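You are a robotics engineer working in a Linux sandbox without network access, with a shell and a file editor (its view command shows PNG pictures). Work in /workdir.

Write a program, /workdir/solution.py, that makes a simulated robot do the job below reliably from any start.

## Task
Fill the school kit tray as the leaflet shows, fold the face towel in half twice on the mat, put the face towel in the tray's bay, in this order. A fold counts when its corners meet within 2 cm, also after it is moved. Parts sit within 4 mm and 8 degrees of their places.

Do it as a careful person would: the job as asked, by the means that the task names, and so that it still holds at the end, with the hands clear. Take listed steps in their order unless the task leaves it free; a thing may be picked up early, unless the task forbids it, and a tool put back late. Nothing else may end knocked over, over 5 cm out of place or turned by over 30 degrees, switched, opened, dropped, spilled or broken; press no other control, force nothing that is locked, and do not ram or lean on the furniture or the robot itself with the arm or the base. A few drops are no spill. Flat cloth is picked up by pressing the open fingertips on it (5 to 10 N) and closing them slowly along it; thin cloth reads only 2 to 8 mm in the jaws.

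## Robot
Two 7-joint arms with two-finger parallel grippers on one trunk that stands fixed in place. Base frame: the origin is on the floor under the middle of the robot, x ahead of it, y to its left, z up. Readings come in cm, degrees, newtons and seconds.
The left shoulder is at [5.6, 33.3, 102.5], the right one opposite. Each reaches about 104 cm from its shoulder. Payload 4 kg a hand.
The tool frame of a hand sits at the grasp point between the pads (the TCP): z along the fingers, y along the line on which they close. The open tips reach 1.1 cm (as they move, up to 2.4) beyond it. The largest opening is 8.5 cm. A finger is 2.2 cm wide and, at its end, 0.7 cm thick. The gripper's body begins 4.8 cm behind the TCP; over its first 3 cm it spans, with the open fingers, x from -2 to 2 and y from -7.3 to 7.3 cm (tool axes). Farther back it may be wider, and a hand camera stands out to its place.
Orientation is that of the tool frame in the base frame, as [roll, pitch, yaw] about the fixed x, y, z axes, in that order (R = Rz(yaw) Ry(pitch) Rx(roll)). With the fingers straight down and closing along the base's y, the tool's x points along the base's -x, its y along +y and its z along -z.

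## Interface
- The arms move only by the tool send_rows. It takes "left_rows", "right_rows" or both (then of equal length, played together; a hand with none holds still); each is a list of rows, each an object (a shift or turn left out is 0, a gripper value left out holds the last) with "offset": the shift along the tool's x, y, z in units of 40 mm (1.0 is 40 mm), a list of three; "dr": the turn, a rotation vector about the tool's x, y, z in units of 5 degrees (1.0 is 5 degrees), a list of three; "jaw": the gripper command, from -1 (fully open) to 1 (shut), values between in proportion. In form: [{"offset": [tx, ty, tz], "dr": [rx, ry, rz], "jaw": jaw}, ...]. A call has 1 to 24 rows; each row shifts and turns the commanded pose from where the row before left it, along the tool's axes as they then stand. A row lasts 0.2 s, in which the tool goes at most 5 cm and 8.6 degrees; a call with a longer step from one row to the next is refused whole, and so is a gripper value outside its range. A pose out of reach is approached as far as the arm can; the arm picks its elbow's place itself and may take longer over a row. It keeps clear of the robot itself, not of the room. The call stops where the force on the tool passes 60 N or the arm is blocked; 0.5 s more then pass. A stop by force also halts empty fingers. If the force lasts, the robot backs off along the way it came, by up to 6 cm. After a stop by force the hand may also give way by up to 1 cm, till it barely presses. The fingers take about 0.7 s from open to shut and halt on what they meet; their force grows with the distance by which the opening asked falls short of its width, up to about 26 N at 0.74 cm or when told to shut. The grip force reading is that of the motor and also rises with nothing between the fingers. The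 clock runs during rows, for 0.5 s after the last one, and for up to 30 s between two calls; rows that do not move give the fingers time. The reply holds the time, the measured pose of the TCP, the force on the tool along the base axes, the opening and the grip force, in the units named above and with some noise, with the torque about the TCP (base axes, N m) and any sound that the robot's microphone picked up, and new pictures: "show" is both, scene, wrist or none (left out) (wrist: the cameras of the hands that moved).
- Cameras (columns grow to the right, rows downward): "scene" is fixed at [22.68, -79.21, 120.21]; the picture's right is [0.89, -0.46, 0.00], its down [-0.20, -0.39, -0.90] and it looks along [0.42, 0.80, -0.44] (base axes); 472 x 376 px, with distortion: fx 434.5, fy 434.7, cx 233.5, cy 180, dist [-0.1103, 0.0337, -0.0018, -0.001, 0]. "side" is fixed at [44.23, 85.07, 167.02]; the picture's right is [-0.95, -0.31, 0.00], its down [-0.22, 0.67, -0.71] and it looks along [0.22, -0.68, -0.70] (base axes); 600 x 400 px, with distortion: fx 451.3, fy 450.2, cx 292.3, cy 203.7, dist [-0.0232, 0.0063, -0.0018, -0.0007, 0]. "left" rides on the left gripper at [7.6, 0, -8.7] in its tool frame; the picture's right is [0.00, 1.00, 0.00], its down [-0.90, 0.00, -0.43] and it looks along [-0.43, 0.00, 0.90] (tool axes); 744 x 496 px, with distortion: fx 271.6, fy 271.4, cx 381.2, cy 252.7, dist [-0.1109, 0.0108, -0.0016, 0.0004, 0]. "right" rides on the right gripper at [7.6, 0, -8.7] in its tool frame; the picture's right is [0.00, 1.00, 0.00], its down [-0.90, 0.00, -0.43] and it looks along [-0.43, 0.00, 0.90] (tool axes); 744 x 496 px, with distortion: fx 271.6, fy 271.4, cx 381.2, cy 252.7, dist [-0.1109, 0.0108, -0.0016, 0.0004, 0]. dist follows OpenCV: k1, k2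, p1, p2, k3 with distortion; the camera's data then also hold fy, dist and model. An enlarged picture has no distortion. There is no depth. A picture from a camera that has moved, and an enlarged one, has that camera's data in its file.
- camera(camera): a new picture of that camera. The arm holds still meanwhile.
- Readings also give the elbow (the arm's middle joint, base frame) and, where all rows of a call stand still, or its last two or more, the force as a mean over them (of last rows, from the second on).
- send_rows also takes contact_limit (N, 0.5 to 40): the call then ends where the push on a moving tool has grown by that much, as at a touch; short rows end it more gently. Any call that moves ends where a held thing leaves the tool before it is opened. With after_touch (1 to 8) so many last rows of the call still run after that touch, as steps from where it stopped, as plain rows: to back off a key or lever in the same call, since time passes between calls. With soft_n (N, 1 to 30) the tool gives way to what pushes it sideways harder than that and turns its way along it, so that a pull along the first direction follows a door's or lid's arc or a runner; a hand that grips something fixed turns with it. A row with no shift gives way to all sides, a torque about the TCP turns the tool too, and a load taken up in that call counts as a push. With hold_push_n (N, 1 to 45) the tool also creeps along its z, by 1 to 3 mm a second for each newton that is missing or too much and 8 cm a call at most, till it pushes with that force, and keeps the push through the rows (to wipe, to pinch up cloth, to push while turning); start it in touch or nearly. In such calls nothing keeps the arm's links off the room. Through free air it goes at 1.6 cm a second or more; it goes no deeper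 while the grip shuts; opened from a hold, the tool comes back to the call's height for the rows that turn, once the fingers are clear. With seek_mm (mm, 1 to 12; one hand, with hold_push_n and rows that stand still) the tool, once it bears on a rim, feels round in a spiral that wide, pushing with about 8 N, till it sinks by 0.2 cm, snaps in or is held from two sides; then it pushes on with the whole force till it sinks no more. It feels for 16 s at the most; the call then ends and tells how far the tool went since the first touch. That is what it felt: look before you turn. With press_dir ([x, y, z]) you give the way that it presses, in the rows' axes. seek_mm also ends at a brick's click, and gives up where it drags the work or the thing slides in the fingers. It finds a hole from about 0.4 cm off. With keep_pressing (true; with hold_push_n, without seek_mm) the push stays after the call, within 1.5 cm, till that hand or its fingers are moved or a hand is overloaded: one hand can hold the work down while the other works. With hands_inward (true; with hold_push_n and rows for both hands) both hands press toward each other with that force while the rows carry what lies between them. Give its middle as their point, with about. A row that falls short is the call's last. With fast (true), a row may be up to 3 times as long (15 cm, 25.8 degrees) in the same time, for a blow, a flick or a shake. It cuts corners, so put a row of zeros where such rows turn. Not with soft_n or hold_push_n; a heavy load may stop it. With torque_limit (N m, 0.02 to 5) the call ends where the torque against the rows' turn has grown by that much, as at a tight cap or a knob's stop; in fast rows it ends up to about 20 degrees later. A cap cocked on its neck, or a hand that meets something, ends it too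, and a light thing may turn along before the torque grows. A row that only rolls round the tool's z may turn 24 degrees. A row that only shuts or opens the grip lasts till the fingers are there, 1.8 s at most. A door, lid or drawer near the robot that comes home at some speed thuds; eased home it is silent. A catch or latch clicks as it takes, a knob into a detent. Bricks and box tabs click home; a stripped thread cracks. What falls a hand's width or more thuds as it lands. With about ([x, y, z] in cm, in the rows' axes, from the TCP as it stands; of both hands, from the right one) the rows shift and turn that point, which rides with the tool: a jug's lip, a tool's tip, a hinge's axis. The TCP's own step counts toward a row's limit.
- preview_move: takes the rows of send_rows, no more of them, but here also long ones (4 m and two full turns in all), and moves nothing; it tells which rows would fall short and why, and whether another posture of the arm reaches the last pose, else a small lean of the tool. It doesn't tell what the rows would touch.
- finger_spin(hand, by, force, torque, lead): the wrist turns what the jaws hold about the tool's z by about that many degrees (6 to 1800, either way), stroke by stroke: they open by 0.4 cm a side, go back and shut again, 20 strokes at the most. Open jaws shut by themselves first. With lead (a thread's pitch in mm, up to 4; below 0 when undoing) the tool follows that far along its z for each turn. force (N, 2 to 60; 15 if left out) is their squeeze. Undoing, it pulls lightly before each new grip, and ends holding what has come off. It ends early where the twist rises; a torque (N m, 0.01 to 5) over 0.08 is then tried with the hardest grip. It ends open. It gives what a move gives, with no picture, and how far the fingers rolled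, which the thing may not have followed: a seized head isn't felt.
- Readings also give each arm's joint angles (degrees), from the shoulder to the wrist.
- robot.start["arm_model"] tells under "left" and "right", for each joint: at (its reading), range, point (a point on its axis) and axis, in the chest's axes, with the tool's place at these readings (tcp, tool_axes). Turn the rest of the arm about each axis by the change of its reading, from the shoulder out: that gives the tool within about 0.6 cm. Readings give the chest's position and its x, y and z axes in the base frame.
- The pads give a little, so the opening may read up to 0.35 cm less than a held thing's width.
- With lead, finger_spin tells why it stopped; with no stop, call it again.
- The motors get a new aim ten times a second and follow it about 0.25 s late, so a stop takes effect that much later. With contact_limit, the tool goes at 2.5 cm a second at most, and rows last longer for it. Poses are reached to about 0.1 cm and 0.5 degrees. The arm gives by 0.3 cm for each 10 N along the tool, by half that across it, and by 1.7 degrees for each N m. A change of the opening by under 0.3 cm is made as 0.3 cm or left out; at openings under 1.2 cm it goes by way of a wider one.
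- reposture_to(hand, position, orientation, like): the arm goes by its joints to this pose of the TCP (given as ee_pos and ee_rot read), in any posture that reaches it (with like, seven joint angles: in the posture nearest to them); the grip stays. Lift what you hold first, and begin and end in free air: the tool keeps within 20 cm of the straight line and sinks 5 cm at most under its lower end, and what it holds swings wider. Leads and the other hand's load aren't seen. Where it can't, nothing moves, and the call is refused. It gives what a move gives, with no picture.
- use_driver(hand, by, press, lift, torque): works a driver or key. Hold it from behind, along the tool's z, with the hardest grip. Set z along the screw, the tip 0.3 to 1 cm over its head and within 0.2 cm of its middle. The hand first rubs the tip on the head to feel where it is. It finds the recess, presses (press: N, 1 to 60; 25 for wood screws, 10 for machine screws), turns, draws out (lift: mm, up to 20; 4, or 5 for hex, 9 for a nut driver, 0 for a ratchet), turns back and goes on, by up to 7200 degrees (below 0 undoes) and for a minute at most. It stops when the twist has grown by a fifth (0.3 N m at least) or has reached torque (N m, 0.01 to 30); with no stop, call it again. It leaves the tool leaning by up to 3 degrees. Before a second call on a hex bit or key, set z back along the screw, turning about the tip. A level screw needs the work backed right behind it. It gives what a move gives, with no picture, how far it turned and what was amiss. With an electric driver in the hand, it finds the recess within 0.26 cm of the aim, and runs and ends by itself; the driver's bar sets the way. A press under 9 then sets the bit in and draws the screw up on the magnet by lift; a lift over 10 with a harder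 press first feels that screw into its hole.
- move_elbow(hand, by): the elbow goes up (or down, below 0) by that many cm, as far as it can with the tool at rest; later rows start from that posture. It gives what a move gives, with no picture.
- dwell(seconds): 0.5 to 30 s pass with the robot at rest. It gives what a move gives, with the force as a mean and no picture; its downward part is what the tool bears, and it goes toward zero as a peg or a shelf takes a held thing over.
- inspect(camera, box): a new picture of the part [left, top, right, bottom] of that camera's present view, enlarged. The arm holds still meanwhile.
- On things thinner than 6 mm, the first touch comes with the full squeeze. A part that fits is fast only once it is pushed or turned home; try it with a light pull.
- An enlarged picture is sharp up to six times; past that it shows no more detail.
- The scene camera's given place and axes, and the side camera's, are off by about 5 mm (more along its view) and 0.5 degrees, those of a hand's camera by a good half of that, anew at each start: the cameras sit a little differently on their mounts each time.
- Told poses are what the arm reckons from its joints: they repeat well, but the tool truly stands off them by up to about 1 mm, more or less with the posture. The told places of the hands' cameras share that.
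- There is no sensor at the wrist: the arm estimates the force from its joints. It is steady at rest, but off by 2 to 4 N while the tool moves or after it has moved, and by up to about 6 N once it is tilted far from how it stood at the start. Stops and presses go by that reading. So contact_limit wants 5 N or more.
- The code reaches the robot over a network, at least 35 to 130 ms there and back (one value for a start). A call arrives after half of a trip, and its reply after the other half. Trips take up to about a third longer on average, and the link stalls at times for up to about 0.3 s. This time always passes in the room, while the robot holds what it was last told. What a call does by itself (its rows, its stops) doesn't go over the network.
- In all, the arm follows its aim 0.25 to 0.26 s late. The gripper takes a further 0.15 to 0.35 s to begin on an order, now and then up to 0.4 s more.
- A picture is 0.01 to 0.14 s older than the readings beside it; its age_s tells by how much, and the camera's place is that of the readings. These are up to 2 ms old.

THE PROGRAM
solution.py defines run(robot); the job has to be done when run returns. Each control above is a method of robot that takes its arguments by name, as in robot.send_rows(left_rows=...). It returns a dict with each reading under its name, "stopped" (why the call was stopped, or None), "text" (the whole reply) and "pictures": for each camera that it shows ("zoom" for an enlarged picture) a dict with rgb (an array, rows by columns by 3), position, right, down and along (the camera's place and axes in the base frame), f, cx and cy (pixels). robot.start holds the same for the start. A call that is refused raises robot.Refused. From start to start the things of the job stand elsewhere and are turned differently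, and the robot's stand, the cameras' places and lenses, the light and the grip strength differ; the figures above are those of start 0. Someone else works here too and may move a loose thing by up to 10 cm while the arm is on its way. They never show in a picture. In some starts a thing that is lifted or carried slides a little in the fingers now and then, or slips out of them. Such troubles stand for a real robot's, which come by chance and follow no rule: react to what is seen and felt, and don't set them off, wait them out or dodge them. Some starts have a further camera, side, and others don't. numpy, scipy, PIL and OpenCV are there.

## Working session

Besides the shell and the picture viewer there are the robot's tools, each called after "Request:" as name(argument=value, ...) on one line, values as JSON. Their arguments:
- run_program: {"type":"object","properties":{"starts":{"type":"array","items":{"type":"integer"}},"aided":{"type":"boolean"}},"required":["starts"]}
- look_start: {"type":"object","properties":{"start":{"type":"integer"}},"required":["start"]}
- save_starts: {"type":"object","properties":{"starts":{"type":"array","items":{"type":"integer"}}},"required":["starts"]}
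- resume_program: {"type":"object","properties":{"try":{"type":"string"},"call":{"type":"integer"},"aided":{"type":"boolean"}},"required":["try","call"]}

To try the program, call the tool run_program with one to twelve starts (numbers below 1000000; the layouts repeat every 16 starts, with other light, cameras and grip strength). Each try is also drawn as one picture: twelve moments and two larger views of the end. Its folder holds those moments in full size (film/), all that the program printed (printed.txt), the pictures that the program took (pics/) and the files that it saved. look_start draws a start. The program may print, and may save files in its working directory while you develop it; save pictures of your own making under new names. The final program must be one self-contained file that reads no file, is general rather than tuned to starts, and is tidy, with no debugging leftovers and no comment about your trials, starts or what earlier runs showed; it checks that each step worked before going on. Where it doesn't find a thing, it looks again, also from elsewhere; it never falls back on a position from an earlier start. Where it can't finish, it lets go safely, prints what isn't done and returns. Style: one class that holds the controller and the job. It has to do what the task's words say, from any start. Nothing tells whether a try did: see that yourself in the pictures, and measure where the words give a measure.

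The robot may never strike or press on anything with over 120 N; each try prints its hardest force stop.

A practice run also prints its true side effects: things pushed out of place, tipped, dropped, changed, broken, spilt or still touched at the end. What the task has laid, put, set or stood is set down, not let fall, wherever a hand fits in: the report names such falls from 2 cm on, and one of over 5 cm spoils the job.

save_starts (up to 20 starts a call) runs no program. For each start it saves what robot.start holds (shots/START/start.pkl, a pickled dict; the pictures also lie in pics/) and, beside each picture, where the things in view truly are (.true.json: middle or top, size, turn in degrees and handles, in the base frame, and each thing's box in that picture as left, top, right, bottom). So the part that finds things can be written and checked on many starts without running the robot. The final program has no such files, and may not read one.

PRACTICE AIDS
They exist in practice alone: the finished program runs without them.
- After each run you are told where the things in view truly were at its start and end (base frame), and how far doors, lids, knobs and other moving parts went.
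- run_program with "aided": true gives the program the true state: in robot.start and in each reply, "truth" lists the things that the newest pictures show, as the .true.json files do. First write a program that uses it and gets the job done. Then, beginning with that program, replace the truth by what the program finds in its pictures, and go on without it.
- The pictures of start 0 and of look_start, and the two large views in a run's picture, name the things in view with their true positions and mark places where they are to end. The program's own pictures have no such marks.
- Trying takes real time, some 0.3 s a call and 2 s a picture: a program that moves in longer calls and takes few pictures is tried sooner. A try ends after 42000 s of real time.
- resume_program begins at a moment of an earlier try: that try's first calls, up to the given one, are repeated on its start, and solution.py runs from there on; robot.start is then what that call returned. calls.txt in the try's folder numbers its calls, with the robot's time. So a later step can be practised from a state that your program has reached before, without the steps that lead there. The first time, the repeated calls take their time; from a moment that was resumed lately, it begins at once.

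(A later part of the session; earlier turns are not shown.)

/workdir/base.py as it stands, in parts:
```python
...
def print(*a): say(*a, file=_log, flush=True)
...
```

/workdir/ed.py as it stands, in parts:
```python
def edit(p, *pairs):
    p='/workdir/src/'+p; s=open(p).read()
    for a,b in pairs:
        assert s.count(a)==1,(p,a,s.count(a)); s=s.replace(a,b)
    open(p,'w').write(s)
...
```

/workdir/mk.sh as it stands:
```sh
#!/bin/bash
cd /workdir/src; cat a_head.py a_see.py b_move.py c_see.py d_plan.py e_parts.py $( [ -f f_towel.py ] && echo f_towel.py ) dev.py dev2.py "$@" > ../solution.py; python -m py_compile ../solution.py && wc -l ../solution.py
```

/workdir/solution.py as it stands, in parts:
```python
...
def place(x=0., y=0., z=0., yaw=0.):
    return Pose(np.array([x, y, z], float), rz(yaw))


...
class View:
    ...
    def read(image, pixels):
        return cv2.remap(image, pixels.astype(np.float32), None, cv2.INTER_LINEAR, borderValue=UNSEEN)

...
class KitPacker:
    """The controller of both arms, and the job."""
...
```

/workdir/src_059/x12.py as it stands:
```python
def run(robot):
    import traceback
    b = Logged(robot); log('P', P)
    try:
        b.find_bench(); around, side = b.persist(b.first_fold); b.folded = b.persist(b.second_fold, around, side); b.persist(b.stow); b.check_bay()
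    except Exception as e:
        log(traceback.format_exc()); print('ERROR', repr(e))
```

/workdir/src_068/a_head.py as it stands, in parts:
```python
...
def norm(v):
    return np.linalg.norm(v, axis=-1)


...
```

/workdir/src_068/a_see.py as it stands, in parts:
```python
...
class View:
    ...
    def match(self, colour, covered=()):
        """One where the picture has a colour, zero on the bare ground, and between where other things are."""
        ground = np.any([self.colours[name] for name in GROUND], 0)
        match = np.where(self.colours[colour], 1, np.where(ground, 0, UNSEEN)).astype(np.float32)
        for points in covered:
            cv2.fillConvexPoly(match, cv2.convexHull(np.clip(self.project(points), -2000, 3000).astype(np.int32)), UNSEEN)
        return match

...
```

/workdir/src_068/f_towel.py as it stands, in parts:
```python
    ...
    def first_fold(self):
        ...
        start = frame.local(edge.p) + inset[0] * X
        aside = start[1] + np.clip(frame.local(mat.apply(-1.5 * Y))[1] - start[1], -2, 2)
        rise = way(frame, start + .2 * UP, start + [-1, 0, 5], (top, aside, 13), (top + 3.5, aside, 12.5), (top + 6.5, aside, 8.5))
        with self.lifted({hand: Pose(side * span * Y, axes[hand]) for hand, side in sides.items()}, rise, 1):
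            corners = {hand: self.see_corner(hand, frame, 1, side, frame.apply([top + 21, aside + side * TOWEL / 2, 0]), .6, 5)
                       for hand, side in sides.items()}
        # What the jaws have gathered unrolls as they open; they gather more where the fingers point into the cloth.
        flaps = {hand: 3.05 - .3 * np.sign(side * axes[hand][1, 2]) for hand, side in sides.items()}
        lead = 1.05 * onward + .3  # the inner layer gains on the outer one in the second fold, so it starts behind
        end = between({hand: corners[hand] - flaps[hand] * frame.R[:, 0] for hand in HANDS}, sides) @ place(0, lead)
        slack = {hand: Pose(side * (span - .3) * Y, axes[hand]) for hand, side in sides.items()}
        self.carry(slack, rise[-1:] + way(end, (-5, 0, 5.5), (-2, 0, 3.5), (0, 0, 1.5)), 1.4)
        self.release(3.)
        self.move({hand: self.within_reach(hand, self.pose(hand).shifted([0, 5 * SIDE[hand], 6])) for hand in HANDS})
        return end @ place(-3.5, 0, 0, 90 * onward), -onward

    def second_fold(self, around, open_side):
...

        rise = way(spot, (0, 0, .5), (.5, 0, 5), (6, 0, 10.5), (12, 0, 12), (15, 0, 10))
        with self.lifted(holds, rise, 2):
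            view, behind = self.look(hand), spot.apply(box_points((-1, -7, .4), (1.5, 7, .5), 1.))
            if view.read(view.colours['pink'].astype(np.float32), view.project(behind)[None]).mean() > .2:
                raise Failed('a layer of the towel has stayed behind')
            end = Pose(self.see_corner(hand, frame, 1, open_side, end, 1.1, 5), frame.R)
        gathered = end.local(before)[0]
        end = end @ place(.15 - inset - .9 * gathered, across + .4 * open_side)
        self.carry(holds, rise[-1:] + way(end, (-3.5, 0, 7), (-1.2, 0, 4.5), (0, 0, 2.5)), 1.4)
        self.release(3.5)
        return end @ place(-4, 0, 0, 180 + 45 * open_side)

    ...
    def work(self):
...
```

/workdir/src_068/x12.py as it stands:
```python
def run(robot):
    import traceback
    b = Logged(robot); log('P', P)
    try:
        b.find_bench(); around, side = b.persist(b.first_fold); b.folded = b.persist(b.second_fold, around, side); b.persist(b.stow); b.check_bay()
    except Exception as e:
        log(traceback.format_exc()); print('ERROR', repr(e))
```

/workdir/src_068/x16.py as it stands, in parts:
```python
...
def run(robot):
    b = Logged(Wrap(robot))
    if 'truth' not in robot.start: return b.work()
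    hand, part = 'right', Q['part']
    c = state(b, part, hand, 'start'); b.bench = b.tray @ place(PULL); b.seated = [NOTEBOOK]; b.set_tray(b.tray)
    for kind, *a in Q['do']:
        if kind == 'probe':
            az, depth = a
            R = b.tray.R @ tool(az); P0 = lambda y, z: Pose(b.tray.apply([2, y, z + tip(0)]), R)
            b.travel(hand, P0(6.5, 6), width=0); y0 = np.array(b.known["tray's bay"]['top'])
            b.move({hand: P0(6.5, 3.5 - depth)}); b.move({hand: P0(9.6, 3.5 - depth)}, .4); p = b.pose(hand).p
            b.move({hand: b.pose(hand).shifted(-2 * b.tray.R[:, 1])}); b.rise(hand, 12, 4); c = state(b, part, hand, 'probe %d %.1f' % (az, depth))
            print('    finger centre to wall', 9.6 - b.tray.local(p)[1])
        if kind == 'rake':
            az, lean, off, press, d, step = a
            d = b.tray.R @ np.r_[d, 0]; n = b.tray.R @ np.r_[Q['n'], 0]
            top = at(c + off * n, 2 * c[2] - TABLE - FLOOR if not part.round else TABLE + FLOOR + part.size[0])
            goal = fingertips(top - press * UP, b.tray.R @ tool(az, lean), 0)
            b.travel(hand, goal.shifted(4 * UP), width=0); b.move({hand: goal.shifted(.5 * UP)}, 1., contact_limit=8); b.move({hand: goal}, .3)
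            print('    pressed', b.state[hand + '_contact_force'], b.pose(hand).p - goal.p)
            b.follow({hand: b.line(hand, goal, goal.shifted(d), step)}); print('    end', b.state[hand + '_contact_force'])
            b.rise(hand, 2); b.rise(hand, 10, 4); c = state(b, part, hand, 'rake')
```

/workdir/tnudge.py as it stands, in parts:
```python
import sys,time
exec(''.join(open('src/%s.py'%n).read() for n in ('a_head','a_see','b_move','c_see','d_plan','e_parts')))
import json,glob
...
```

View /workdir/v/m.png

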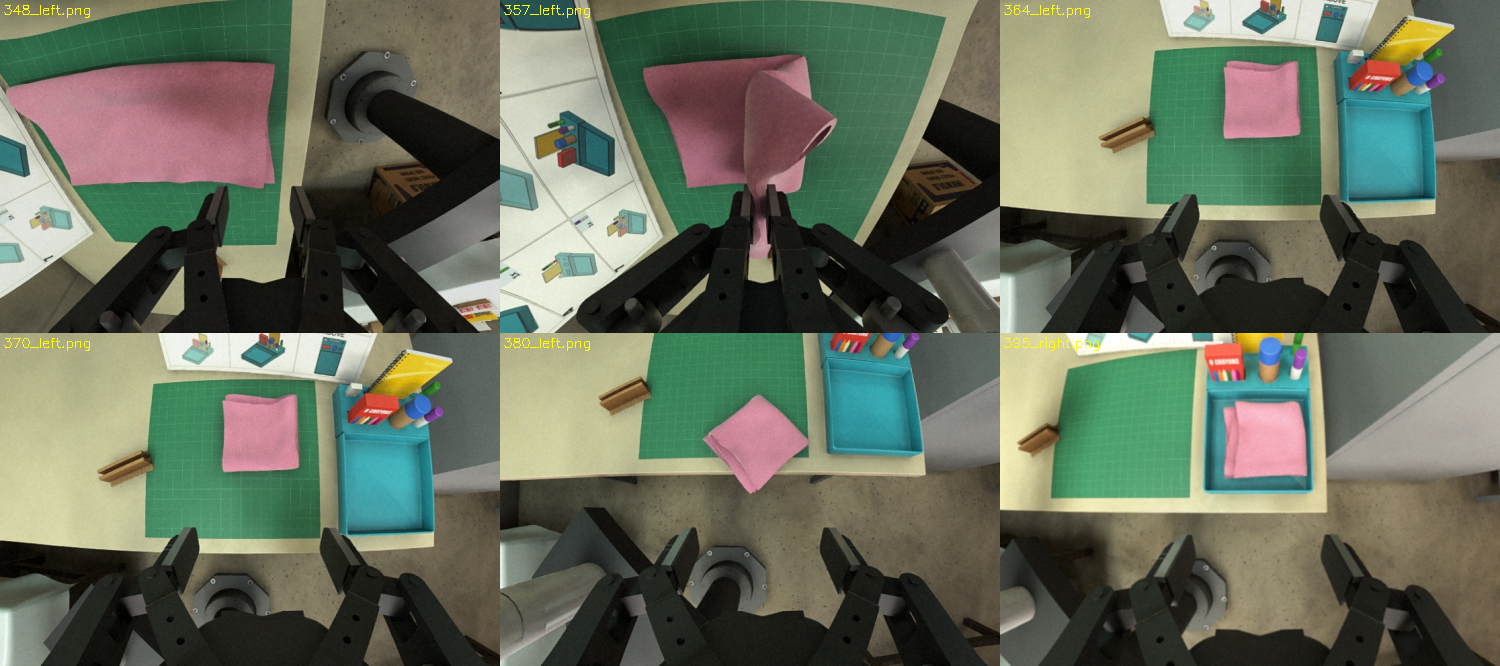

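```bash
cd /workdir; cat > tlay.py <<'E'
import sys,glob,re,ast,numpy as np
np.set_printoptions(precision=1,suppress=True,linewidth=200,floatmode='fixed',sign=' ')
def load(f):
    out=[]
    for l in open(f):
        m=re.match(r'TOWEL (\S+) (\[\[.*\]\]) ',l)
        if m: out.append((m.group(1),np.array(ast.literal_eval(m.group(2)))))
        m=re.match(r'   cloth \[(.*?)\] yaw (\S+)',l)
        if m: out.append(('cloth',np.array(list(map(float,m.group(1).split()))[:2]+[float(m.group(2))])))
    return out
rows={0:[],1:[]}
for r in sys.argv[1:]:
  for f in sorted(glob.glob('runs/%s_start*/log.txt'%r)):
    st=int(f.split('start')[1].split('/')[0]); L=load(f); diag=st%16 in (2,6,7,9)
    seen=[(L[i-1][1],C) for i,(t,C) in enumerate(L) if t=='seen1.8' and L[i-1][0]=='cloth']
    half=[(L[i-1][1],C) for i,(t,C) in enumerate(L) if t=='seen1.0' and L[i-1][0]=='cloth']
    if len(seen)<1 or not half: continue
    order=np.argsort(seen[0][1][:,2])   # bottom .. top
    H=half[-1][1]; e1=(H[order[0]]-H[order[3]])[:2]; e1/=np.linalg.norm(e1); e2=np.array([-e1[1],e1[0]]); s=np.sign((H.mean(0)[:2]-half[-1][0][:2])@e2)
    E=np.array([e1,s*e2]); h=np.r_[E@(H[order[1]]-H[order[0]])[:2],E@(H[order[2]]-H[order[3]])[:2]]
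    res=[]
    for c,C in seen:
        a=np.radians(c[2]); ax=[np.array([np.cos(a+k*np.pi/2),np.sin(a+k*np.pi/2)]) for k in range(4)]
        d=C.mean(0)[:2]-c[:2]; k=max(range(4),key=lambda k:d@(ax[k]+ax[(k+int(s))%4])); F=np.array([ax[k],ax[(k+int(s))%4]])
        P=(C[order,:2]-C[order[0],:2])@F.T; res.append(np.r_[P[1:].ravel(),np.linalg.norm(P[:,None]-P,axis=2).max()])
    pick=[res[0],res[max(0,len(res)-2)],res[-1]]
    rows[diag].append(np.r_[h,np.concatenate(pick)])
    if '-' not in sys.argv and (diag or 'all' in sys.argv): print(r,st,st%16,'H',h,'F',pick[0],'S',pick[1][-1:],'B',pick[2])
for k,v in rows.items():
    if v:
        v=np.array(v); print('diag' if k else 'square',len(v))
        for n,x in (('mean',v.mean(0)),('std ',v.std(0))): print(' ',n,'H',x[:4],'F',x[4:11],'S',x[11:18],'B',x[18:])
E
python tlay.py 051 052 053 054
```

```text
052 322 2 H [-0.0 -0.3  1.9 -0.4] F [-0.0 -0.1 -0.4 -0.6 -0.8 -1.2  1.5] S [ 1.3] B [ 0.4  0.9 -0.5  0.5 -1.0  0.5  1.4]
052 326 6 H [-0.1 -0.0  1.8 -0.1] F [-0.1  0.1 -0.4  0.1  0.0  0.0  0.4] S [ 0.8] B [-0.1 -0.1 -0.6 -0.2 -0.9 -0.1  0.9]
052 327 7 H [-0.1 -0.4  1.4  0.3] F [-0.0 -0.4 -0.1 -0.4 -0.3 -0.5  0.6] S [ 0.4] B [ 0.2 -0.6 -0.3 -1.0 -0.9 -0.7  1.1]
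052 329 9 H [-0.1  0.2  0.8 -0.1] F [-0.1  0.4  0.6  0.4 -0.5  1.3  1.5] S [ 1.8] B [-0.1 -0.1  0.1 -0.6 -1.2  0.8  1.9]
053 242 2 H [-0.0 -0.1  1.7 -0.1] F [-0.1  0.2  0.6  0.0  0.8  0.0  0.9] S [ 0.9] B [-0.1  0.2  0.6  0.0  0.8  0.0  0.9]
053 247 7 H [-0.2 -0.3  1.9 -0.3] F [-0.1 -0.1 -0.1 -0.1 -0.4 -0.2  0.4] S [ 0.4] B [-0.1 -0.1 -0.1 -0.1 -0.4 -0.2  0.4]
053 249 9 H [ 0.1 -0.2  1.8  0.0] F [ 0.0  0.0  0.3 -0.2  0.3 -0.4  0.5] S [ 0.5] B [ 0.0  0.0  0.3 -0.2  0.3 -0.4  0.5]
053 258 2 H [ 0.0 -0.5  2.1 -0.3] F [ 0.2 -0.4  0.5 -1.1 -1.1 -0.7  1.6] S [ 1.6] B [ 0.2 -0.4  0.5 -1.1 -1.1 -0.7  1.6]
053 263 7 H [-0.1 -0.3  2.0 -0.2] F [-0.1 -0.3  0.6 -1.1 -0.4 -1.3  1.4] S [ 1.4] B [-0.1 -0.3  0.6 -1.1 -0.4 -1.3  1.4]
053 265 9 H [-0.2  0.5  1.8  0.0] F [-0.0  0.6  0.6  0.6  0.8  0.3  0.9] S [ 0.9] B [-0.0  0.6  0.6  0.6  0.8  0.3  0.9]
053 274 2 H [ 0.1  0.2  1.8  0.1] F [ 0.0  0.4  0.7 -0.1  0.2  0.3  0.8] S [ 0.8] B [ 0.0  0.4  0.7 -0.1  0.2  0.3  0.8]
053 279 7 H [-0.3  0.0  1.9  0.1] F [-0.2  0.3  0.5 -0.0 -0.1  0.0  0.8] S [ 0.8] B [-0.2  0.3  0.5 -0.0 -0.1  0.0  0.8]
053 281 9 H [-0.1  0.0  1.9 -0.1] F [-0.1  0.0  0.3 -0.5 -0.0 -0.8  0.8] S [ 0.8] B [-0.1  0.0  0.3 -0.5 -0.0 -0.8  0.8]
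053 290 2 H [-29.4   0.3  28.5  -0.1] F [ 2.0 -1.1 -0.1  0.0 -1.9 -0.8  4.0] S [ 4.0] B [ 2.0 -1.1 -0.1  0.0 -1.9 -0.8  4.0]
053 295 7 H [-0.1 -0.2  1.7 -0.2] F [-0.1  0.0  0.3 -0.3  0.3 -0.1  0.5] S [ 0.5] B [-0.1  0.0  0.3 -0.3  0.3 -0.1  0.5]
053 297 9 H [-0.2 -0.1  1.8  0.0] F [-0.1  0.0  0.3 -0.2  0.1 -0.1  0.5] S [ 0.5] B [-0.1  0.0  0.3 -0.2  0.1 -0.1  0.5]
054 242 2 H [-0.1  0.7  1.8  0.1] F [-0.1  0.8  0.1  0.5  0.0  0.3  0.8] S [ 0.8] B [-0.1  0.8  0.1  0.5  0.0  0.3  0.8]
054 247 7 H [-0.1 -0.3  1.9 -0.2] F [-0.1 -0.3  0.3 -1.1  0.2 -1.2  1.3] S [ 1.3] B [-0.1 -0.3  0.3 -1.1  0.2 -1.2  1.3]
054 249 9 H [-0.1 -0.1  1.7  0.1] F [-0.1  0.1  0.1 -0.3 -0.3 -0.3  0.4] S [ 0.4] B [-0.1  0.1  0.1 -0.3 -0.3 -0.3  0.4]
054 258 2 H [-0.1  0.0  1.9 -0.3] F [-0.2  0.1 -0.2 -0.3 -0.3  0.0  0.4] S [ 0.4] B [-0.2  0.1 -0.2 -0.3 -0.3  0.0  0.4]
054 263 7 H [-0.3  0.0  1.9  0.1] F [-0.2  0.1  0.1 -0.2 -0.2 -0.5  0.6] S [ 0.6] B [-0.2  0.1  0.1 -0.2 -0.2 -0.5  0.6]
054 265 9 H [-0.1  0.2  1.7  0.2] F [ 0.0  0.3  0.4  0.1  0.1 -0.0  0.4] S [ 0.4] B [ 0.0  0.3  0.4  0.1  0.1 -0.0  0.4]
054 279 7 H [-0.2 -0.2  1.9 -0.0] F [-0.2 -0.0 -0.0 -0.5 -0.6 -0.4  0.7] S [ 0.7] B [-0.2 -0.0 -0.0 -0.5 -0.6 -0.4  0.7]
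054 281 9 H [-0.2 -0.1  1.7 -0.4] F [-0.1  0.1  0.5 -0.3 -0.8  0.3  1.3] S [ 1.3] B [-0.1  0.1  0.5 -0.3 -0.8  0.3  1.3]
054 290 2 H [ 0.1 -0.3  1.8  0.1] F [ 0.1 -0.2 -0.0 -0.6 -0.3 -0.7  0.8] S [ 0.8] B [ 0.1 -0.2 -0.0 -0.6 -0.3 -0.7  0.8]
square 11
  mean H [ 0.2  0.0  1.9  0.1] F [ 0.2  0.2 -0.4  0.2 -0.7  0.3  1.0] S [ 0.4  0.2 -0.0  0.3 -0.2  0.5  1.0] B [ 0.3 -0.0 -0.2 -0.4 -0.8 -0.2  1.2]
  std  H [ 0.2  0.2  0.2  0.3] F [ 0.1  0.1  0.4  0.1  0.2  0.2  0.3] S [ 0.2  0.1  0.5  0.1  0.5  0.3  0.2] B [ 0.2  0.2  0.5  0.4  0.2  0.4  0.2]
diag 25
  mean H [-1.3 -0.0  2.8 -0.1] F [ 0.0  0.0  0.2 -0.2 -0.2 -0.3  1.0] S [ 0.1  0.1  0.3 -0.1 -0.1 -0.1  1.0] B [ 0.0  0.0  0.2 -0.3 -0.3 -0.2  1.0]
  std  H [ 5.7  0.3  5.2  0.2] F [ 0.4  0.4  0.3  0.4  0.6  0.6  0.7] S [ 0.5  0.4  0.3  0.5  0.6  0.7  0.7] B [ 0.4  0.4  0.4  0.5  0.6  0.5  0.7]
```

```bash
cd /workdir; python - <<'E'
from ed import *
edit('f_towel.py',("lead = 1.05 * onward + .3","lead = 1.2 * onward + .2"),
("        end = end @ place(.15 - inset - .9 * gathered, across + .4 * open_side)\n",
 "        # The upper layers land a little beyond the lower ones, since they draw back when the corners are clamped.\n        end = end @ place(.6 - inset - .9 * gathered, across + .75 * open_side)\n"))
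for f in ('x12','x14','x3','x0'):
    s=open('src/%s.py'%f).read()
    if f!='x0' and 'not in robot.start' not in s:
        open('src/%s.py'%f,'w').write(s.replace("def run(robot):\n","def run(robot):\n    if 'truth' not in robot.start: return KitPacker(robot).work()\n"))
E
./mk.sh x12.py; tail -9 solution.py
```

```text
1970 ../solution.py
    return r
def run(robot):
    if 'truth' not in robot.start: return KitPacker(robot).work()
    import traceback
    b = Logged(robot); log('P', P)
    try:
        b.find_bench(); around, side = b.persist(b.first_fold); b.folded = b.persist(b.second_fold, around, side); b.persist(b.stow); b.check_bay()
    except Exception as e:
        log(traceback.format_exc()); print('ERROR', repr(e))
```

Request:
run_program(starts=[370,374,375,377,386,390,354,358,359,361,322,329], aided=true)

```text
start 370: the program ran to its end; ended at 175 s after 102 calls; force stops 0; side effects: none; picture: runs/069_start370/film.png
truly, at the start (base frame, cm): crayon box middle [32.7, 72.0, 77.7], turned 179.0 degrees; yellow squared notebook middle [51.5, 68.9, 80.6], turned -42.0 degrees; eraser middle [28.1, 68.3, 75.8], turned -66.0 degrees; pencil tube middle [36.0, 51.7, 78.0], turned -53.0 degrees; glue stick middle [25.9, 58.4, 77.2], turned -82.0 degrees; highlighter middle [30.2, 62.4, 77.5], turned -19.0 degrees; face towel middle [55.1, 44.1, 73.3], its own corners [[32.9, 43.3, 73.3], [55.1, 22.8, 73.4], [76.1, 44.7, 73.3], [53.8, 64.8, 74.0]], 100% lying open; mat top [57.4, 43.9, 73.0], turned -45.0 degrees; tray's bay top [75.4, 17.4, 73.4], turned -45.0 degrees
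truly, at the end (base frame, cm): crayon box middle [32.7, 72.0, 77.7], turned 179.0 degrees; yellow squared notebook middle [51.5, 68.9, 80.6], turned -42.0 degrees; eraser middle [28.1, 68.3, 75.8], turned -66.0 degrees; pencil tube middle [36.0, 51.7, 78.0], turned -53.0 degrees; glue stick middle [25.9, 58.4, 77.2], turned -82.0 degrees; highlighter middle [30.2, 62.4, 77.5], turned -19.0 degrees; face towel middle [75.9, 16.2, 74.6], its own corners [[65.7, 16.2, 75.8], [65.5, 17.3, 75.0], [65.9, 17.3, 74.3], [65.9, 17.2, 73.7]], 27% lying open; mat top [57.4, 43.9, 73.0], turned -45.0 degrees; tray's bay top [75.4, 17.4, 73.4], turned -45.0 degrees; notebook stand middle [51.5, 68.9, 74.6], turned -42.0 degrees; kit tray middle [78.9, 20.9, 74.7], turned -45.0 degrees; leaflet middle [81.2, 61.7, 86.3], turned -39.0 degrees
truly, parts that move: left steel cupboard door turns from 0 (shut) to 105 (open) degrees: 0 at the start, 0 to 0 on the way, 0 at the end

start 374: the program ran to its end; ended at 188 s after 102 calls; force stops 0; side effects: none; picture: runs/069_start374/film.png
truly, at the start (base frame, cm): crayon box middle [53.0, 69.4, 77.7], turned 141.0 degrees; yellow squared notebook middle [40.2, 57.6, 80.6], turned -25.0 degrees; eraser middle [37.1, 71.1, 75.8], turned -19.0 degrees; pencil tube middle [18.7, 75.2, 78.0], turned 155.0 degrees; glue stick middle [27.8, 58.9, 77.2], turned -82.0 degrees; highlighter middle [26.6, 66.8, 77.5], turned -57.0 degrees; face towel middle [58.3, 46.1, 73.3], its own corners [[36.2, 46.6, 73.3], [57.2, 24.9, 73.4], [79.4, 45.5, 73.3], [58.5, 67.2, 73.6]], 100% lying open; mat top [57.4, 43.9, 73.0], turned -45.0 degrees; tray's bay top [75.4, 17.4, 73.4], turned -45.0 degrees; notebook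 stand middle [40.2, 57.6, 74.6], turned -25.0 degrees
truly, at the end (base frame, cm): crayon box middle [53.0, 69.4, 77.7], turned 141.0 degrees; yellow squared notebook middle [40.2, 57.6, 80.6], turned -25.0 degrees; eraser middle [37.1, 71.1, 75.8], turned -19.0 degrees; pencil tube middle [18.7, 75.2, 78.0], turned 155.0 degrees; glue stick middle [27.8, 58.9, 77.2], turned -82.0 degrees; highlighter middle [26.6, 66.8, 77.5], turned -57.0 degrees; face towel middle [75.9, 16.1, 74.8], its own corners [[66.4, 16.2, 76.4], [66.3, 17.0, 75.7], [65.7, 16.1, 74.6], [65.4, 15.7, 74.1]], 26% lying open; mat top [57.4, 43.9, 73.0], turned -45.0 degrees; tray's bay top [75.4, 17.4, 73.4], turned -45.0 degrees; notebook stand middle [40.2, 57.6, 74.6], turned -25.0 degrees; kit tray middle [78.9, 20.9, 74.7], turned -45.0 degrees; leaflet middle [82.0, 58.4, 86.3], turned -50.0 degrees
truly, parts that move: left steel cupboard door turns from 0 (shut) to 105 (open) degrees: 0 at the start, 0 to 0 on the way, 0 at the end

start 375: the program ran to its end; ended at 180 s after 102 calls; force stops 0; side effects: none; picture: runs/069_start375/film.png
truly, at the start (base frame, cm): crayon box middle [37.3, 51.1, 77.7], turned 96.0 degrees; yellow squared notebook middle [45.6, 67.7, 80.6], turned -8.0 degrees; eraser middle [30.1, 75.1, 75.8], turned -47.0 degrees; pencil tube middle [32.7, 61.6, 78.0], turned -121.0 degrees; glue stick middle [24.0, 54.2, 77.2], turned -35.0 degrees; highlighter middle [25.8, 71.3, 77.5], turned -47.0 degrees; face towel middle [58.3, 41.8, 73.3], its own corners [[36.3, 39.0, 73.3], [60.3, 20.6, 73.4], [79.2, 44.4, 73.3], [55.2, 62.7, 73.6]], 100% lying open; mat top [57.4, 43.9, 73.0], turned -45.0 degrees; tray's bay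 top [75.4, 17.4, 73.4], turned -45.0 degrees; notebook stand middle [45.6, 67.7, 74.6], turned -8.0 degrees
truly, at the end (base frame, cm): crayon box middle [37.3, 51.1, 77.7], turned 96.0 degrees; yellow squared notebook middle [45.6, 67.7, 80.6], turned -8.0 degrees; eraser middle [30.1, 75.1, 75.8], turned -47.0 degrees; pencil tube middle [32.7, 61.6, 78.0], turned -121.0 degrees; glue stick middle [24.0, 54.2, 77.2], turned -35.0 degrees; highlighter middle [25.8, 71.3, 77.5], turned -47.0 degrees; face towel middle [76.2, 16.8, 74.7], its own corners [[66.3, 16.6, 76.0], [66.1, 17.1, 75.3], [66.0, 17.0, 74.5], [65.9, 16.9, 73.9]], 26% lying open; mat top [57.4, 43.9, 73.0], turned -45.0 degrees; tray's bay top [75.4, 17.4, 73.4], turned -45.0 degrees; notebook stand middle [45.6, 67.7, 74.6], turned -8.0 degrees; kit tray middle [78.9, 20.9, 74.7], turned -45.0 degrees; leaflet middle [78.9, 60.8, 86.3], turned -46.0 degrees
truly, parts that move: left steel cupboard door turns from 0 (shut) to 105 (open) degrees: 0 at the start, 0 to 0 on the way, 0 at the end

start 377: the program ran to its end; ended at 182 s after 102 calls; force stops 0; side effects: none; picture: runs/069_start377/film.png
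truly, at the start (base frame, cm): crayon box middle [29.1, 71.6, 77.7], turned -64.0 degrees; yellow squared notebook middle [47.2, 74.9, 80.6], turned -84.0 degrees; eraser middle [25.5, 65.9, 75.8], turned -77.0 degrees; pencil tube middle [42.6, 63.5, 78.0], turned 87.0 degrees; glue stick middle [34.9, 58.6, 77.2], turned -74.0 degrees; highlighter middle [22.2, 62.5, 77.5], turned -50.0 degrees; face towel middle [60.6, 45.9, 73.3], its own corners [[38.5, 44.1, 73.3], [61.5, 24.6, 73.4], [81.6, 47.3, 73.3], [58.6, 66.9, 73.6]], 100% lying open; mat top [57.4, 43.9, 73.0], turned -45.0 degrees; tray's bay top [75.4, 17.4, 73.4], turned -45.0 degrees; notebook stand middle [47.2, 74.9, 74.6], turned -84.0 degrees
truly, at the end (base frame, cm): crayon box middle [29.1, 71.6, 77.7], turned -64.0 degrees; yellow squared notebook middle [47.2, 74.9, 80.6], turned -84.0 degrees; eraser middle [25.5, 65.9, 75.8], turned -77.0 degrees; pencil tube middle [42.6, 63.5, 78.0], turned 87.0 degrees; glue stick middle [34.9, 58.6, 77.2], turned -74.0 degrees; highlighter middle [22.2, 62.5, 77.5], turned -50.0 degrees; face towel middle [76.1, 16.4, 74.7], its own corners [[66.0, 16.6, 75.8], [65.8, 17.2, 75.0], [66.1, 17.1, 74.3], [66.1, 17.1, 73.7]], 25% lying open; mat top [57.4, 43.9, 73.0], turned -45.0 degrees; tray's bay top [75.4, 17.4, 73.4], turned -45.0 degrees; notebook stand middle [47.2, 74.9, 74.6], turned -84.0 degrees; kit tray middle [78.9, 20.9, 74.7], turned -45.0 degrees
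truly, parts that move: left steel cupboard door turns from 0 (shut) to 105 (open) degrees: 0 at the start, 0 to 0 on the way, 0 at the end

start 386: the program ran to its end; ended at 181 s after 103 calls; force stops 0; side effects: none; picture: runs/069_start386/film.png
truly, at the start (base frame, cm): crayon box middle [32.7, 72.0, 77.7], turned 179.0 degrees; yellow squared notebook middle [51.5, 68.9, 80.6], turned -42.0 degrees; eraser middle [28.1, 68.3, 75.8], turned -66.0 degrees; pencil tube middle [36.0, 51.7, 78.0], turned -53.0 degrees; glue stick middle [25.9, 58.4, 77.2], turned -82.0 degrees; highlighter middle [30.2, 62.4, 77.5], turned -19.0 degrees; face towel middle [55.1, 44.1, 73.3], its own corners [[32.9, 43.3, 73.3], [55.1, 22.8, 73.4], [76.1, 44.7, 73.3], [53.8, 64.8, 74.0]], 100% lying open; mat top [57.4, 43.9, 73.0], turned -45.0 degrees; tray's bay top [75.4, 17.4, 73.4], turned -45.0 degrees; notebook stand middle [51.5, 68.9, 74.6], turned -42.0 degrees; leaflet middle [81.2, 61.7, 86.3], turned -39.0 degrees
truly, at the end (base frame, cm): crayon box middle [32.7, 72.0, 77.7], turned 179.0 degrees; yellow squared notebook middle [51.5, 68.9, 80.6], turned -42.0 degrees; eraser middle [28.1, 68.3, 75.8], turned -66.0 degrees; pencil tube middle [36.0, 51.7, 78.0], turned -53.0 degrees; glue stick middle [25.9, 58.4, 77.2], turned -82.0 degrees; highlighter middle [30.2, 62.4, 77.5], turned -19.0 degrees; face towel middle [75.9, 16.8, 74.8], its own corners [[66.3, 17.0, 75.9], [66.0, 17.5, 75.1], [65.7, 17.3, 74.2], [65.5, 16.7, 73.7]], 26% lying open; mat top [57.4, 43.9, 73.0], turned -45.0 degrees; tray's bay top [75.4, 17.4, 73.4], turned -45.0 degrees; notebook stand middle [51.5, 68.9, 74.6], turned -42.0 degrees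; kit tray middle [78.9, 20.9, 74.7], turned -45.0 degrees; leaflet middle [81.2, 61.7, 86.3], turned -39.0 degrees
truly, parts that move: left steel cupboard door turns from 0 (shut) to 105 (open) degrees: 0 at the start, 0 to 0 on the way, 0 at the end

start 390: the program ran to its end; ended at 187 s after 102 calls; force stops 0; side effects: none; picture: runs/069_start390/film.png
truly, at the start (base frame, cm): crayon box middle [53.0, 69.4, 77.7], turned 141.0 degrees; yellow squared notebook middle [40.2, 57.6, 80.6], turned -25.0 degrees; eraser middle [37.1, 71.1, 75.8], turned -19.0 degrees; pencil tube middle [18.7, 75.2, 78.0], turned 155.0 degrees; glue stick middle [27.8, 58.9, 77.2], turned -82.0 degrees; highlighter middle [26.6, 66.8, 77.5], turned -57.0 degrees; face towel middle [58.3, 46.1, 73.3], its own corners [[36.2, 46.6, 73.3], [57.2, 24.9, 73.4], [79.4, 45.5, 73.3], [58.5, 67.2, 73.6]], 100% lying open; mat top [57.4, 43.9, 73.0], turned -45.0 degrees; tray's bay top [75.4, 17.4, 73.4], turned -45.0 degrees; notebook stand middle [40.2, 57.6, 74.6], turned -25.0 degrees
truly, at the end (base frame, cm): crayon box middle [53.0, 69.4, 77.7], turned 141.0 degrees; yellow squared notebook middle [40.2, 57.6, 80.6], turned -25.0 degrees; eraser middle [37.1, 71.1, 75.8], turned -19.0 degrees; pencil tube middle [18.7, 75.2, 78.0], turned 155.0 degrees; glue stick middle [27.8, 58.9, 77.2], turned -82.0 degrees; highlighter middle [26.6, 66.8, 77.5], turned -57.0 degrees; face towel middle [76.1, 16.6, 74.7], its own corners [[65.9, 16.6, 75.6], [65.8, 17.2, 75.0], [66.2, 16.8, 74.3], [66.1, 16.8, 73.7]], 25% lying open; mat top [57.4, 43.9, 73.0], turned -45.0 degrees; tray's bay top [75.4, 17.4, 73.4], turned -45.0 degrees; notebook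 stand middle [40.2, 57.6, 74.6], turned -25.0 degrees; kit tray middle [78.9, 20.9, 74.7], turned -45.0 degrees; leaflet middle [82.0, 58.4, 86.3], turned -50.0 degrees
truly, parts that move: left steel cupboard door turns from 0 (shut) to 105 (open) degrees: 0 at the start, 0 to 0 on the way, 0 at the end

start 354: the program ran to its end; ended at 190 s after 102 calls; force stops 0; side effects: none; picture: runs/069_start354/film.png
truly, at the start (base frame, cm): crayon box middle [32.7, 72.0, 77.7], turned 179.0 degrees; yellow squared notebook middle [51.5, 68.9, 80.6], turned -42.0 degrees; eraser middle [28.1, 68.3, 75.8], turned -66.0 degrees; pencil tube middle [36.0, 51.7, 78.0], turned -53.0 degrees; glue stick middle [25.9, 58.4, 77.2], turned -82.0 degrees; highlighter middle [30.2, 62.4, 77.5], turned -19.0 degrees; face towel middle [55.1, 44.1, 73.3], its own corners [[32.9, 43.3, 73.3], [55.1, 22.8, 73.4], [76.1, 44.7, 73.3], [53.8, 64.8, 74.0]], 100% lying open; mat top [57.4, 43.9, 73.0], turned -45.0 degrees; tray's bay top [75.4, 17.4, 73.4], turned -45.0 degrees; notebook stand middle [51.5, 68.9, 74.6], turned -42.0 degrees
truly, at the end (base frame, cm): crayon box middle [32.7, 72.0, 77.7], turned 179.0 degrees; yellow squared notebook middle [51.5, 68.9, 80.6], turned -42.0 degrees; eraser middle [28.1, 68.3, 75.8], turned -66.0 degrees; pencil tube middle [36.0, 51.7, 78.0], turned -53.0 degrees; glue stick middle [25.9, 58.4, 77.2], turned -82.0 degrees; highlighter middle [30.2, 62.4, 77.5], turned -19.0 degrees; face towel middle [76.0, 16.4, 74.7], its own corners [[65.9, 16.2, 75.8], [65.8, 17.5, 75.1], [66.0, 17.2, 74.4], [65.8, 17.1, 73.8]], 27% lying open; mat top [57.4, 43.9, 73.0], turned -45.0 degrees; tray's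 bay top [75.4, 17.4, 73.4], turned -45.0 degrees; notebook stand middle [51.5, 68.9, 74.6], turned -42.0 degrees; kit tray middle [78.9, 20.9, 74.7], turned -45.0 degrees; leaflet middle [81.2, 61.7, 86.3], turned -39.0 degrees
truly, parts that move: left steel cupboard door turns from 0 (shut) to 105 (open) degrees: 0 at the start, 0 to 0 on the way, 0 at the end

start 358: the program ran to its end; ended at 184 s after 103 calls; force stops 0; side effects: none; picture: runs/069_start358/film.png
truly, at the start (base frame, cm): crayon box middle [53.0, 69.4, 77.7], turned 141.0 degrees; yellow squared notebook middle [40.2, 57.6, 80.6], turned -25.0 degrees; eraser middle [37.1, 71.1, 75.8], turned -19.0 degrees; pencil tube middle [18.7, 75.2, 78.0], turned 155.0 degrees; glue stick middle [27.8, 58.9, 77.2], turned -82.0 degrees; highlighter middle [26.6, 66.8, 77.5], turned -57.0 degrees; face towel middle [58.3, 46.1, 73.3], its own corners [[36.2, 46.6, 73.3], [57.2, 24.9, 73.4], [79.4, 45.5, 73.3], [58.5, 67.2, 73.6]], 100% lying open; mat top [57.4, 43.9, 73.0], turned -45.0 degrees; tray's bay top [75.4, 17.4, 73.4], turned -45.0 degrees; notebook stand middle [40.2, 57.6, 74.6], turned -25.0 degrees
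truly, at the end (base frame, cm): crayon box middle [53.0, 69.4, 77.7], turned 141.0 degrees; yellow squared notebook middle [40.2, 57.6, 80.6], turned -25.0 degrees; eraser middle [37.1, 71.1, 75.8], turned -19.0 degrees; pencil tube middle [18.7, 75.2, 78.0], turned 155.0 degrees; glue stick middle [27.8, 58.9, 77.2], turned -82.0 degrees; highlighter middle [26.6, 66.8, 77.5], turned -57.0 degrees; face towel middle [76.5, 16.5, 74.7], its own corners [[66.5, 17.2, 76.0], [66.3, 17.2, 75.0], [66.4, 16.9, 74.3], [66.3, 16.5, 73.8]], 26% lying open; mat top [57.4, 43.9, 73.0], turned -45.0 degrees; tray's bay top [75.4, 17.4, 73.4], turned -45.0 degrees; notebook stand middle [40.2, 57.6, 74.6], turned -25.0 degrees; kit tray middle [78.9, 20.9, 74.7], turned -45.0 degrees; leaflet middle [82.0, 58.3, 86.3], turned -50.0 degrees
truly, parts that move: left steel cupboard door turns from 0 (shut) to 105 (open) degrees: 0 at the start, 0 to 0 on the way, 0 at the end

start 359: the program ran to its end; ended at 180 s after 103 calls; force stops 0; side effects: none; picture: runs/069_start359/film.png
truly, at the start (base frame, cm): crayon box middle [37.3, 51.1, 77.7], turned 96.0 degrees; yellow squared notebook middle [45.6, 67.7, 80.6], turned -8.0 degrees; eraser middle [30.1, 75.1, 75.8], turned -47.0 degrees; pencil tube middle [32.7, 61.6, 78.0], turned -121.0 degrees; glue stick middle [24.0, 54.2, 77.2], turned -35.0 degrees; highlighter middle [25.8, 71.3, 77.5], turned -47.0 degrees; face towel middle [58.2, 41.9, 73.3], its own corners [[36.3, 39.0, 73.3], [60.3, 20.6, 73.4], [79.2, 44.4, 73.3], [55.2, 62.7, 73.6]], 100% lying open; mat top [57.3, 43.9, 73.0], turned -45.0 degrees; tray's bay top [75.4, 17.4, 73.4], turned -45.0 degrees; notebook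 stand middle [45.6, 67.7, 74.6], turned -8.0 degrees
truly, at the end (base frame, cm): crayon box middle [37.3, 51.1, 77.7], turned 96.0 degrees; yellow squared notebook middle [45.6, 67.7, 80.6], turned -8.0 degrees; eraser middle [30.1, 75.1, 75.8], turned -47.0 degrees; pencil tube middle [32.7, 61.6, 78.0], turned -121.0 degrees; glue stick middle [24.0, 54.2, 77.2], turned -35.0 degrees; highlighter middle [25.8, 71.3, 77.5], turned -47.0 degrees; face towel middle [76.3, 16.4, 74.7], its own corners [[66.0, 16.7, 75.8], [66.0, 17.2, 74.9], [66.3, 16.9, 74.3], [66.2, 16.9, 73.7]], 25% lying open; mat top [57.3, 43.9, 73.0], turned -45.0 degrees; tray's bay top [75.4, 17.4, 73.4], turned -45.0 degrees; notebook stand middle [45.6, 67.7, 74.6], turned -8.0 degrees; kit tray middle [78.9, 20.9, 74.7], turned -45.0 degrees; leaflet middle [78.9, 60.8, 86.3], turned -46.0 degrees
truly, parts that move: left steel cupboard door turns from 0 (shut) to 105 (open) degrees: 0 at the start, 0 to 0 on the way, 0 at the end

start 361: the program ran to its end; ended at 185 s after 102 calls; force stops 0; side effects: none; picture: runs/069_start361/film.png
truly, at the start (base frame, cm): crayon box middle [29.1, 71.6, 77.7], turned -64.0 degrees; yellow squared notebook middle [47.2, 74.9, 80.6], turned -84.0 degrees; eraser middle [25.5, 65.9, 75.8], turned -77.0 degrees; pencil tube middle [42.6, 63.5, 78.0], turned 87.0 degrees; glue stick middle [34.9, 58.6, 77.2], turned -74.0 degrees; highlighter middle [22.2, 62.5, 77.5], turned -50.0 degrees; face towel middle [60.6, 45.9, 73.3], its own corners [[38.5, 44.1, 73.3], [61.5, 24.6, 73.4], [81.6, 47.3, 73.3], [58.6, 66.9, 73.6]], 100% lying open; mat top [57.4, 43.9, 73.0], turned -45.0 degrees; tray's bay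 top [75.4, 17.4, 73.4], turned -45.0 degrees; notebook stand middle [47.2, 74.9, 74.6], turned -84.0 degrees
truly, at the end (base frame, cm): crayon box middle [29.1, 71.6, 77.7], turned -64.0 degrees; yellow squared notebook middle [47.2, 74.9, 80.6], turned -84.0 degrees; eraser middle [25.5, 65.9, 75.8], turned -77.0 degrees; pencil tube middle [42.6, 63.5, 78.0], turned 87.0 degrees; glue stick middle [34.9, 58.6, 77.2], turned -74.0 degrees; highlighter middle [22.2, 62.5, 77.5], turned -50.0 degrees; face towel middle [76.5, 16.3, 74.7], its own corners [[66.4, 16.9, 76.0], [66.2, 17.2, 74.9], [66.4, 17.0, 74.3], [66.3, 16.7, 73.8]], 25% lying open; mat top [57.4, 43.9, 73.0], turned -45.0 degrees; tray's bay top [75.4, 17.4, 73.4], turned -45.0 degrees; notebook stand middle [47.2, 74.9, 74.6], turned -84.0 degrees; kit tray middle [78.9, 20.9, 74.7], turned -45.0 degrees
truly, parts that move: left steel cupboard door turns from 0 (shut) to 105 (open) degrees: 0 at the start, 0 to 0 on the way, 0 at the end

start 322: the program ran to its end; ended at 181 s after 102 calls; force stops 0; side effects: none; picture: runs/069_start322/film.png
truly, at the start (base frame, cm): crayon box middle [32.7, 72.0, 77.7], turned 179.0 degrees; yellow squared notebook middle [51.5, 68.9, 80.6], turned -42.0 degrees; eraser middle [28.1, 68.3, 75.8], turned -66.0 degrees; pencil tube middle [36.0, 51.7, 78.0], turned -53.0 degrees; glue stick middle [25.9, 58.4, 77.2], turned -82.0 degrees; highlighter middle [30.2, 62.4, 77.5], turned -19.0 degrees; face towel middle [55.1, 44.1, 73.3], its own corners [[32.9, 43.3, 73.3], [55.1, 22.8, 73.4], [76.1, 44.7, 73.3], [53.8, 64.8, 74.0]], 100% lying open; mat top [57.4, 43.9, 73.0], turned -45.0 degrees; tray's bay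 top [75.4, 17.4, 73.4], turned -45.0 degrees; notebook stand middle [51.5, 68.9, 74.6], turned -42.0 degrees; leaflet middle [81.2, 61.7, 86.3], turned -39.0 degrees
truly, at the end (base frame, cm): crayon box middle [32.7, 72.0, 77.7], turned 179.0 degrees; yellow squared notebook middle [51.5, 68.9, 80.6], turned -42.0 degrees; eraser middle [28.1, 68.3, 75.8], turned -66.0 degrees; pencil tube middle [36.0, 51.7, 78.0], turned -53.0 degrees; glue stick middle [25.9, 58.4, 77.2], turned -82.0 degrees; highlighter middle [30.2, 62.4, 77.5], turned -19.0 degrees; face towel middle [75.9, 16.1, 74.8], its own corners [[66.1, 15.8, 76.3], [66.2, 16.8, 75.6], [65.8, 16.1, 74.7], [65.5, 15.9, 74.2]], 26% lying open; mat top [57.4, 43.9, 73.0], turned -45.0 degrees; tray's bay top [75.4, 17.4, 73.4], turned -45.0 degrees; notebook stand middle [51.5, 68.9, 74.6], turned -42.0 degrees; kit tray middle [78.9, 20.9, 74.7], turned -45.0 degrees; leaflet middle [81.2, 61.7, 86.3], turned -39.0 degrees
truly, parts that move: left steel cupboard door turns from 0 (shut) to 105 (open) degrees: 0 at the start, 0 to 0 on the way, 0 at the end

start 329: the program ran to its end; ended at 180 s after 103 calls; force stops 0; side effects: none; picture: runs/069_start329/film.png
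truly, at the start (base frame, cm): crayon box middle [29.1, 71.6, 77.7], turned -64.0 degrees; yellow squared notebook middle [47.2, 74.9, 80.6], turned -84.0 degrees; eraser middle [25.5, 65.9, 75.8], turned -77.0 degrees; pencil tube middle [42.6, 63.5, 78.0], turned 87.0 degrees; glue stick middle [34.9, 58.6, 77.2], turned -74.0 degrees; highlighter middle [22.2, 62.5, 77.5], turned -50.0 degrees; face towel middle [60.6, 45.9, 73.3], its own corners [[38.5, 44.1, 73.3], [61.5, 24.6, 73.4], [81.6, 47.3, 73.3], [58.6, 66.9, 73.6]], 100% lying open; mat top [57.4, 43.9, 73.0], turned -45.0 degrees; tray's bay top [75.4, 17.4, 73.4], turned -45.0 degrees; notebook stand middle [47.2, 74.9, 74.6], turned -84.0 degrees
truly, at the end (base frame, cm): crayon box middle [29.1, 71.6, 77.7], turned -64.0 degrees; yellow squared notebook middle [47.2, 74.9, 80.6], turned -84.0 degrees; eraser middle [25.5, 65.9, 75.8], turned -77.0 degrees; pencil tube middle [42.6, 63.5, 78.0], turned 87.0 degrees; glue stick middle [34.9, 58.6, 77.2], turned -74.0 degrees; highlighter middle [22.2, 62.5, 77.5], turned -50.0 degrees; face towel middle [76.4, 16.4, 74.7], its own corners [[66.1, 16.7, 75.7], [66.1, 17.4, 75.0], [66.3, 17.1, 74.3], [66.3, 17.2, 73.7]], 25% lying open; mat top [57.4, 43.9, 73.0], turned -45.0 degrees; tray's bay top [75.4, 17.4, 73.4], turned -45.0 degrees; notebook stand middle [47.2, 74.9, 74.6], turned -84.0 degrees; kit tray middle [78.9, 20.9, 74.7], turned -45.0 degrees
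truly, parts that move: left steel cupboard door turns from 0 (shut) to 105 (open) degrees: 0 at the start, 0 to 0 on the way, 0 at the end
```

```bash
cd /workdir; python tlay.py 069
```

```text
069 322 2 H [ 0.0 -0.5  2.0 -0.4] F [ 0.1 -0.1  0.9 -0.8  0.5 -0.5  1.2] S [ 1.0] B [-0.1 -0.4  0.1 -1.1 -0.5 -0.3  1.1]
069 329 9 H [ 0.0  0.0  2.1 -0.0] F [ 0.1  0.1  0.4  0.2  0.4  0.1  0.5] S [ 0.9] B [-0.1  0.1  0.3  0.0 -0.2  0.5  0.7]
069 354 2 H [ 0.1 -0.3  1.9 -0.2] F [ 0.2 -0.1  0.8 -0.2  0.3 -0.0  0.9] S [ 1.3] B [-0.1 -0.2  0.3 -0.3 -0.7  0.5  1.3]
069 358 6 H [ 0.2 -0.3  2.4  0.4] F [ 0.3 -0.4  0.9 -0.4  1.1 -1.0  1.5] S [ 1.4] B [ 0.2 -0.3  0.5 -0.5  0.4 -0.6  0.7]
069 359 7 H [-0.0 -0.1  2.4  0.1] F [ 0.0  0.0  0.7  0.1  0.6 -0.0  0.7] S [ 1.1] B [-0.1 -0.1  0.4 -0.1 -0.0  0.3  0.5]
069 361 9 H [ 0.2 -0.2  2.1  0.1] F [ 0.2 -0.1  0.6  0.0  0.8 -0.5  0.9] S [ 1.0] B [ 0.2 -0.3  0.4 -0.3  0.1 -0.2  0.5]
069 370 2 H [ 0.3 -0.0  1.9 -0.0] F [ 0.4  0.1  0.9  0.4  0.4  0.3  0.9] S [ 1.5] B [ 0.1 -0.1  0.3  0.2 -0.6  0.8  1.1]
069 374 6 H [ 0.0 -0.4  2.0 -0.4] F [ 0.1 -0.4  0.9 -1.0  0.7 -0.9  1.3] S [ 1.2] B [ 0.1 -0.5  0.3 -1.6 -0.4 -1.1  1.6]
069 375 7 H [-0.0 -0.1  1.9  0.3] F [ 0.0  0.0  0.3  0.2  0.1 -0.0  0.4] S [ 0.7] B [-0.0 -0.1 -0.0 -0.3 -0.5 -0.1  0.5]
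069 377 9 H [-0.0 -0.1  2.3 -0.0] F [ 0.1  0.1  0.6  0.2  0.4  0.0  0.6] S [ 1.2] B [ 0.0  0.0  0.3  0.1 -0.3  0.4  0.6]
069 386 2 H [ 0.3 -0.5  2.1 -0.1] F [ 0.3 -0.4  0.6 -0.7  0.8 -0.9  1.2] S [ 1.0] B [ 0.3 -0.6  0.2 -0.9 -0.4 -0.8  0.9]
069 390 6 H [ 0.2 -0.2  2.3 -0.1] F [ 0.2 -0.1  0.6  0.0  0.6  0.1  0.6] S [ 1.0] B [-0.1 -0.1  0.5 -0.1  0.0  0.3  0.6]
diag 12
  mean H [ 0.1 -0.2  2.1 -0.0] F [ 0.2 -0.1  0.7 -0.1  0.6 -0.3  0.9] S [ 0.3  0.1  0.8  0.1  0.8  0.6  1.1] B [ 0.0 -0.2  0.3 -0.4 -0.3 -0.0  0.9]
  std  H [ 0.1  0.2  0.2  0.2] F [ 0.1  0.2  0.2  0.4  0.3  0.4  0.3] S [ 0.1  0.2  0.2  0.3  0.3  0.5  0.2] B [ 0.1  0.2  0.1  0.5  0.3  0.6  0.3]
```

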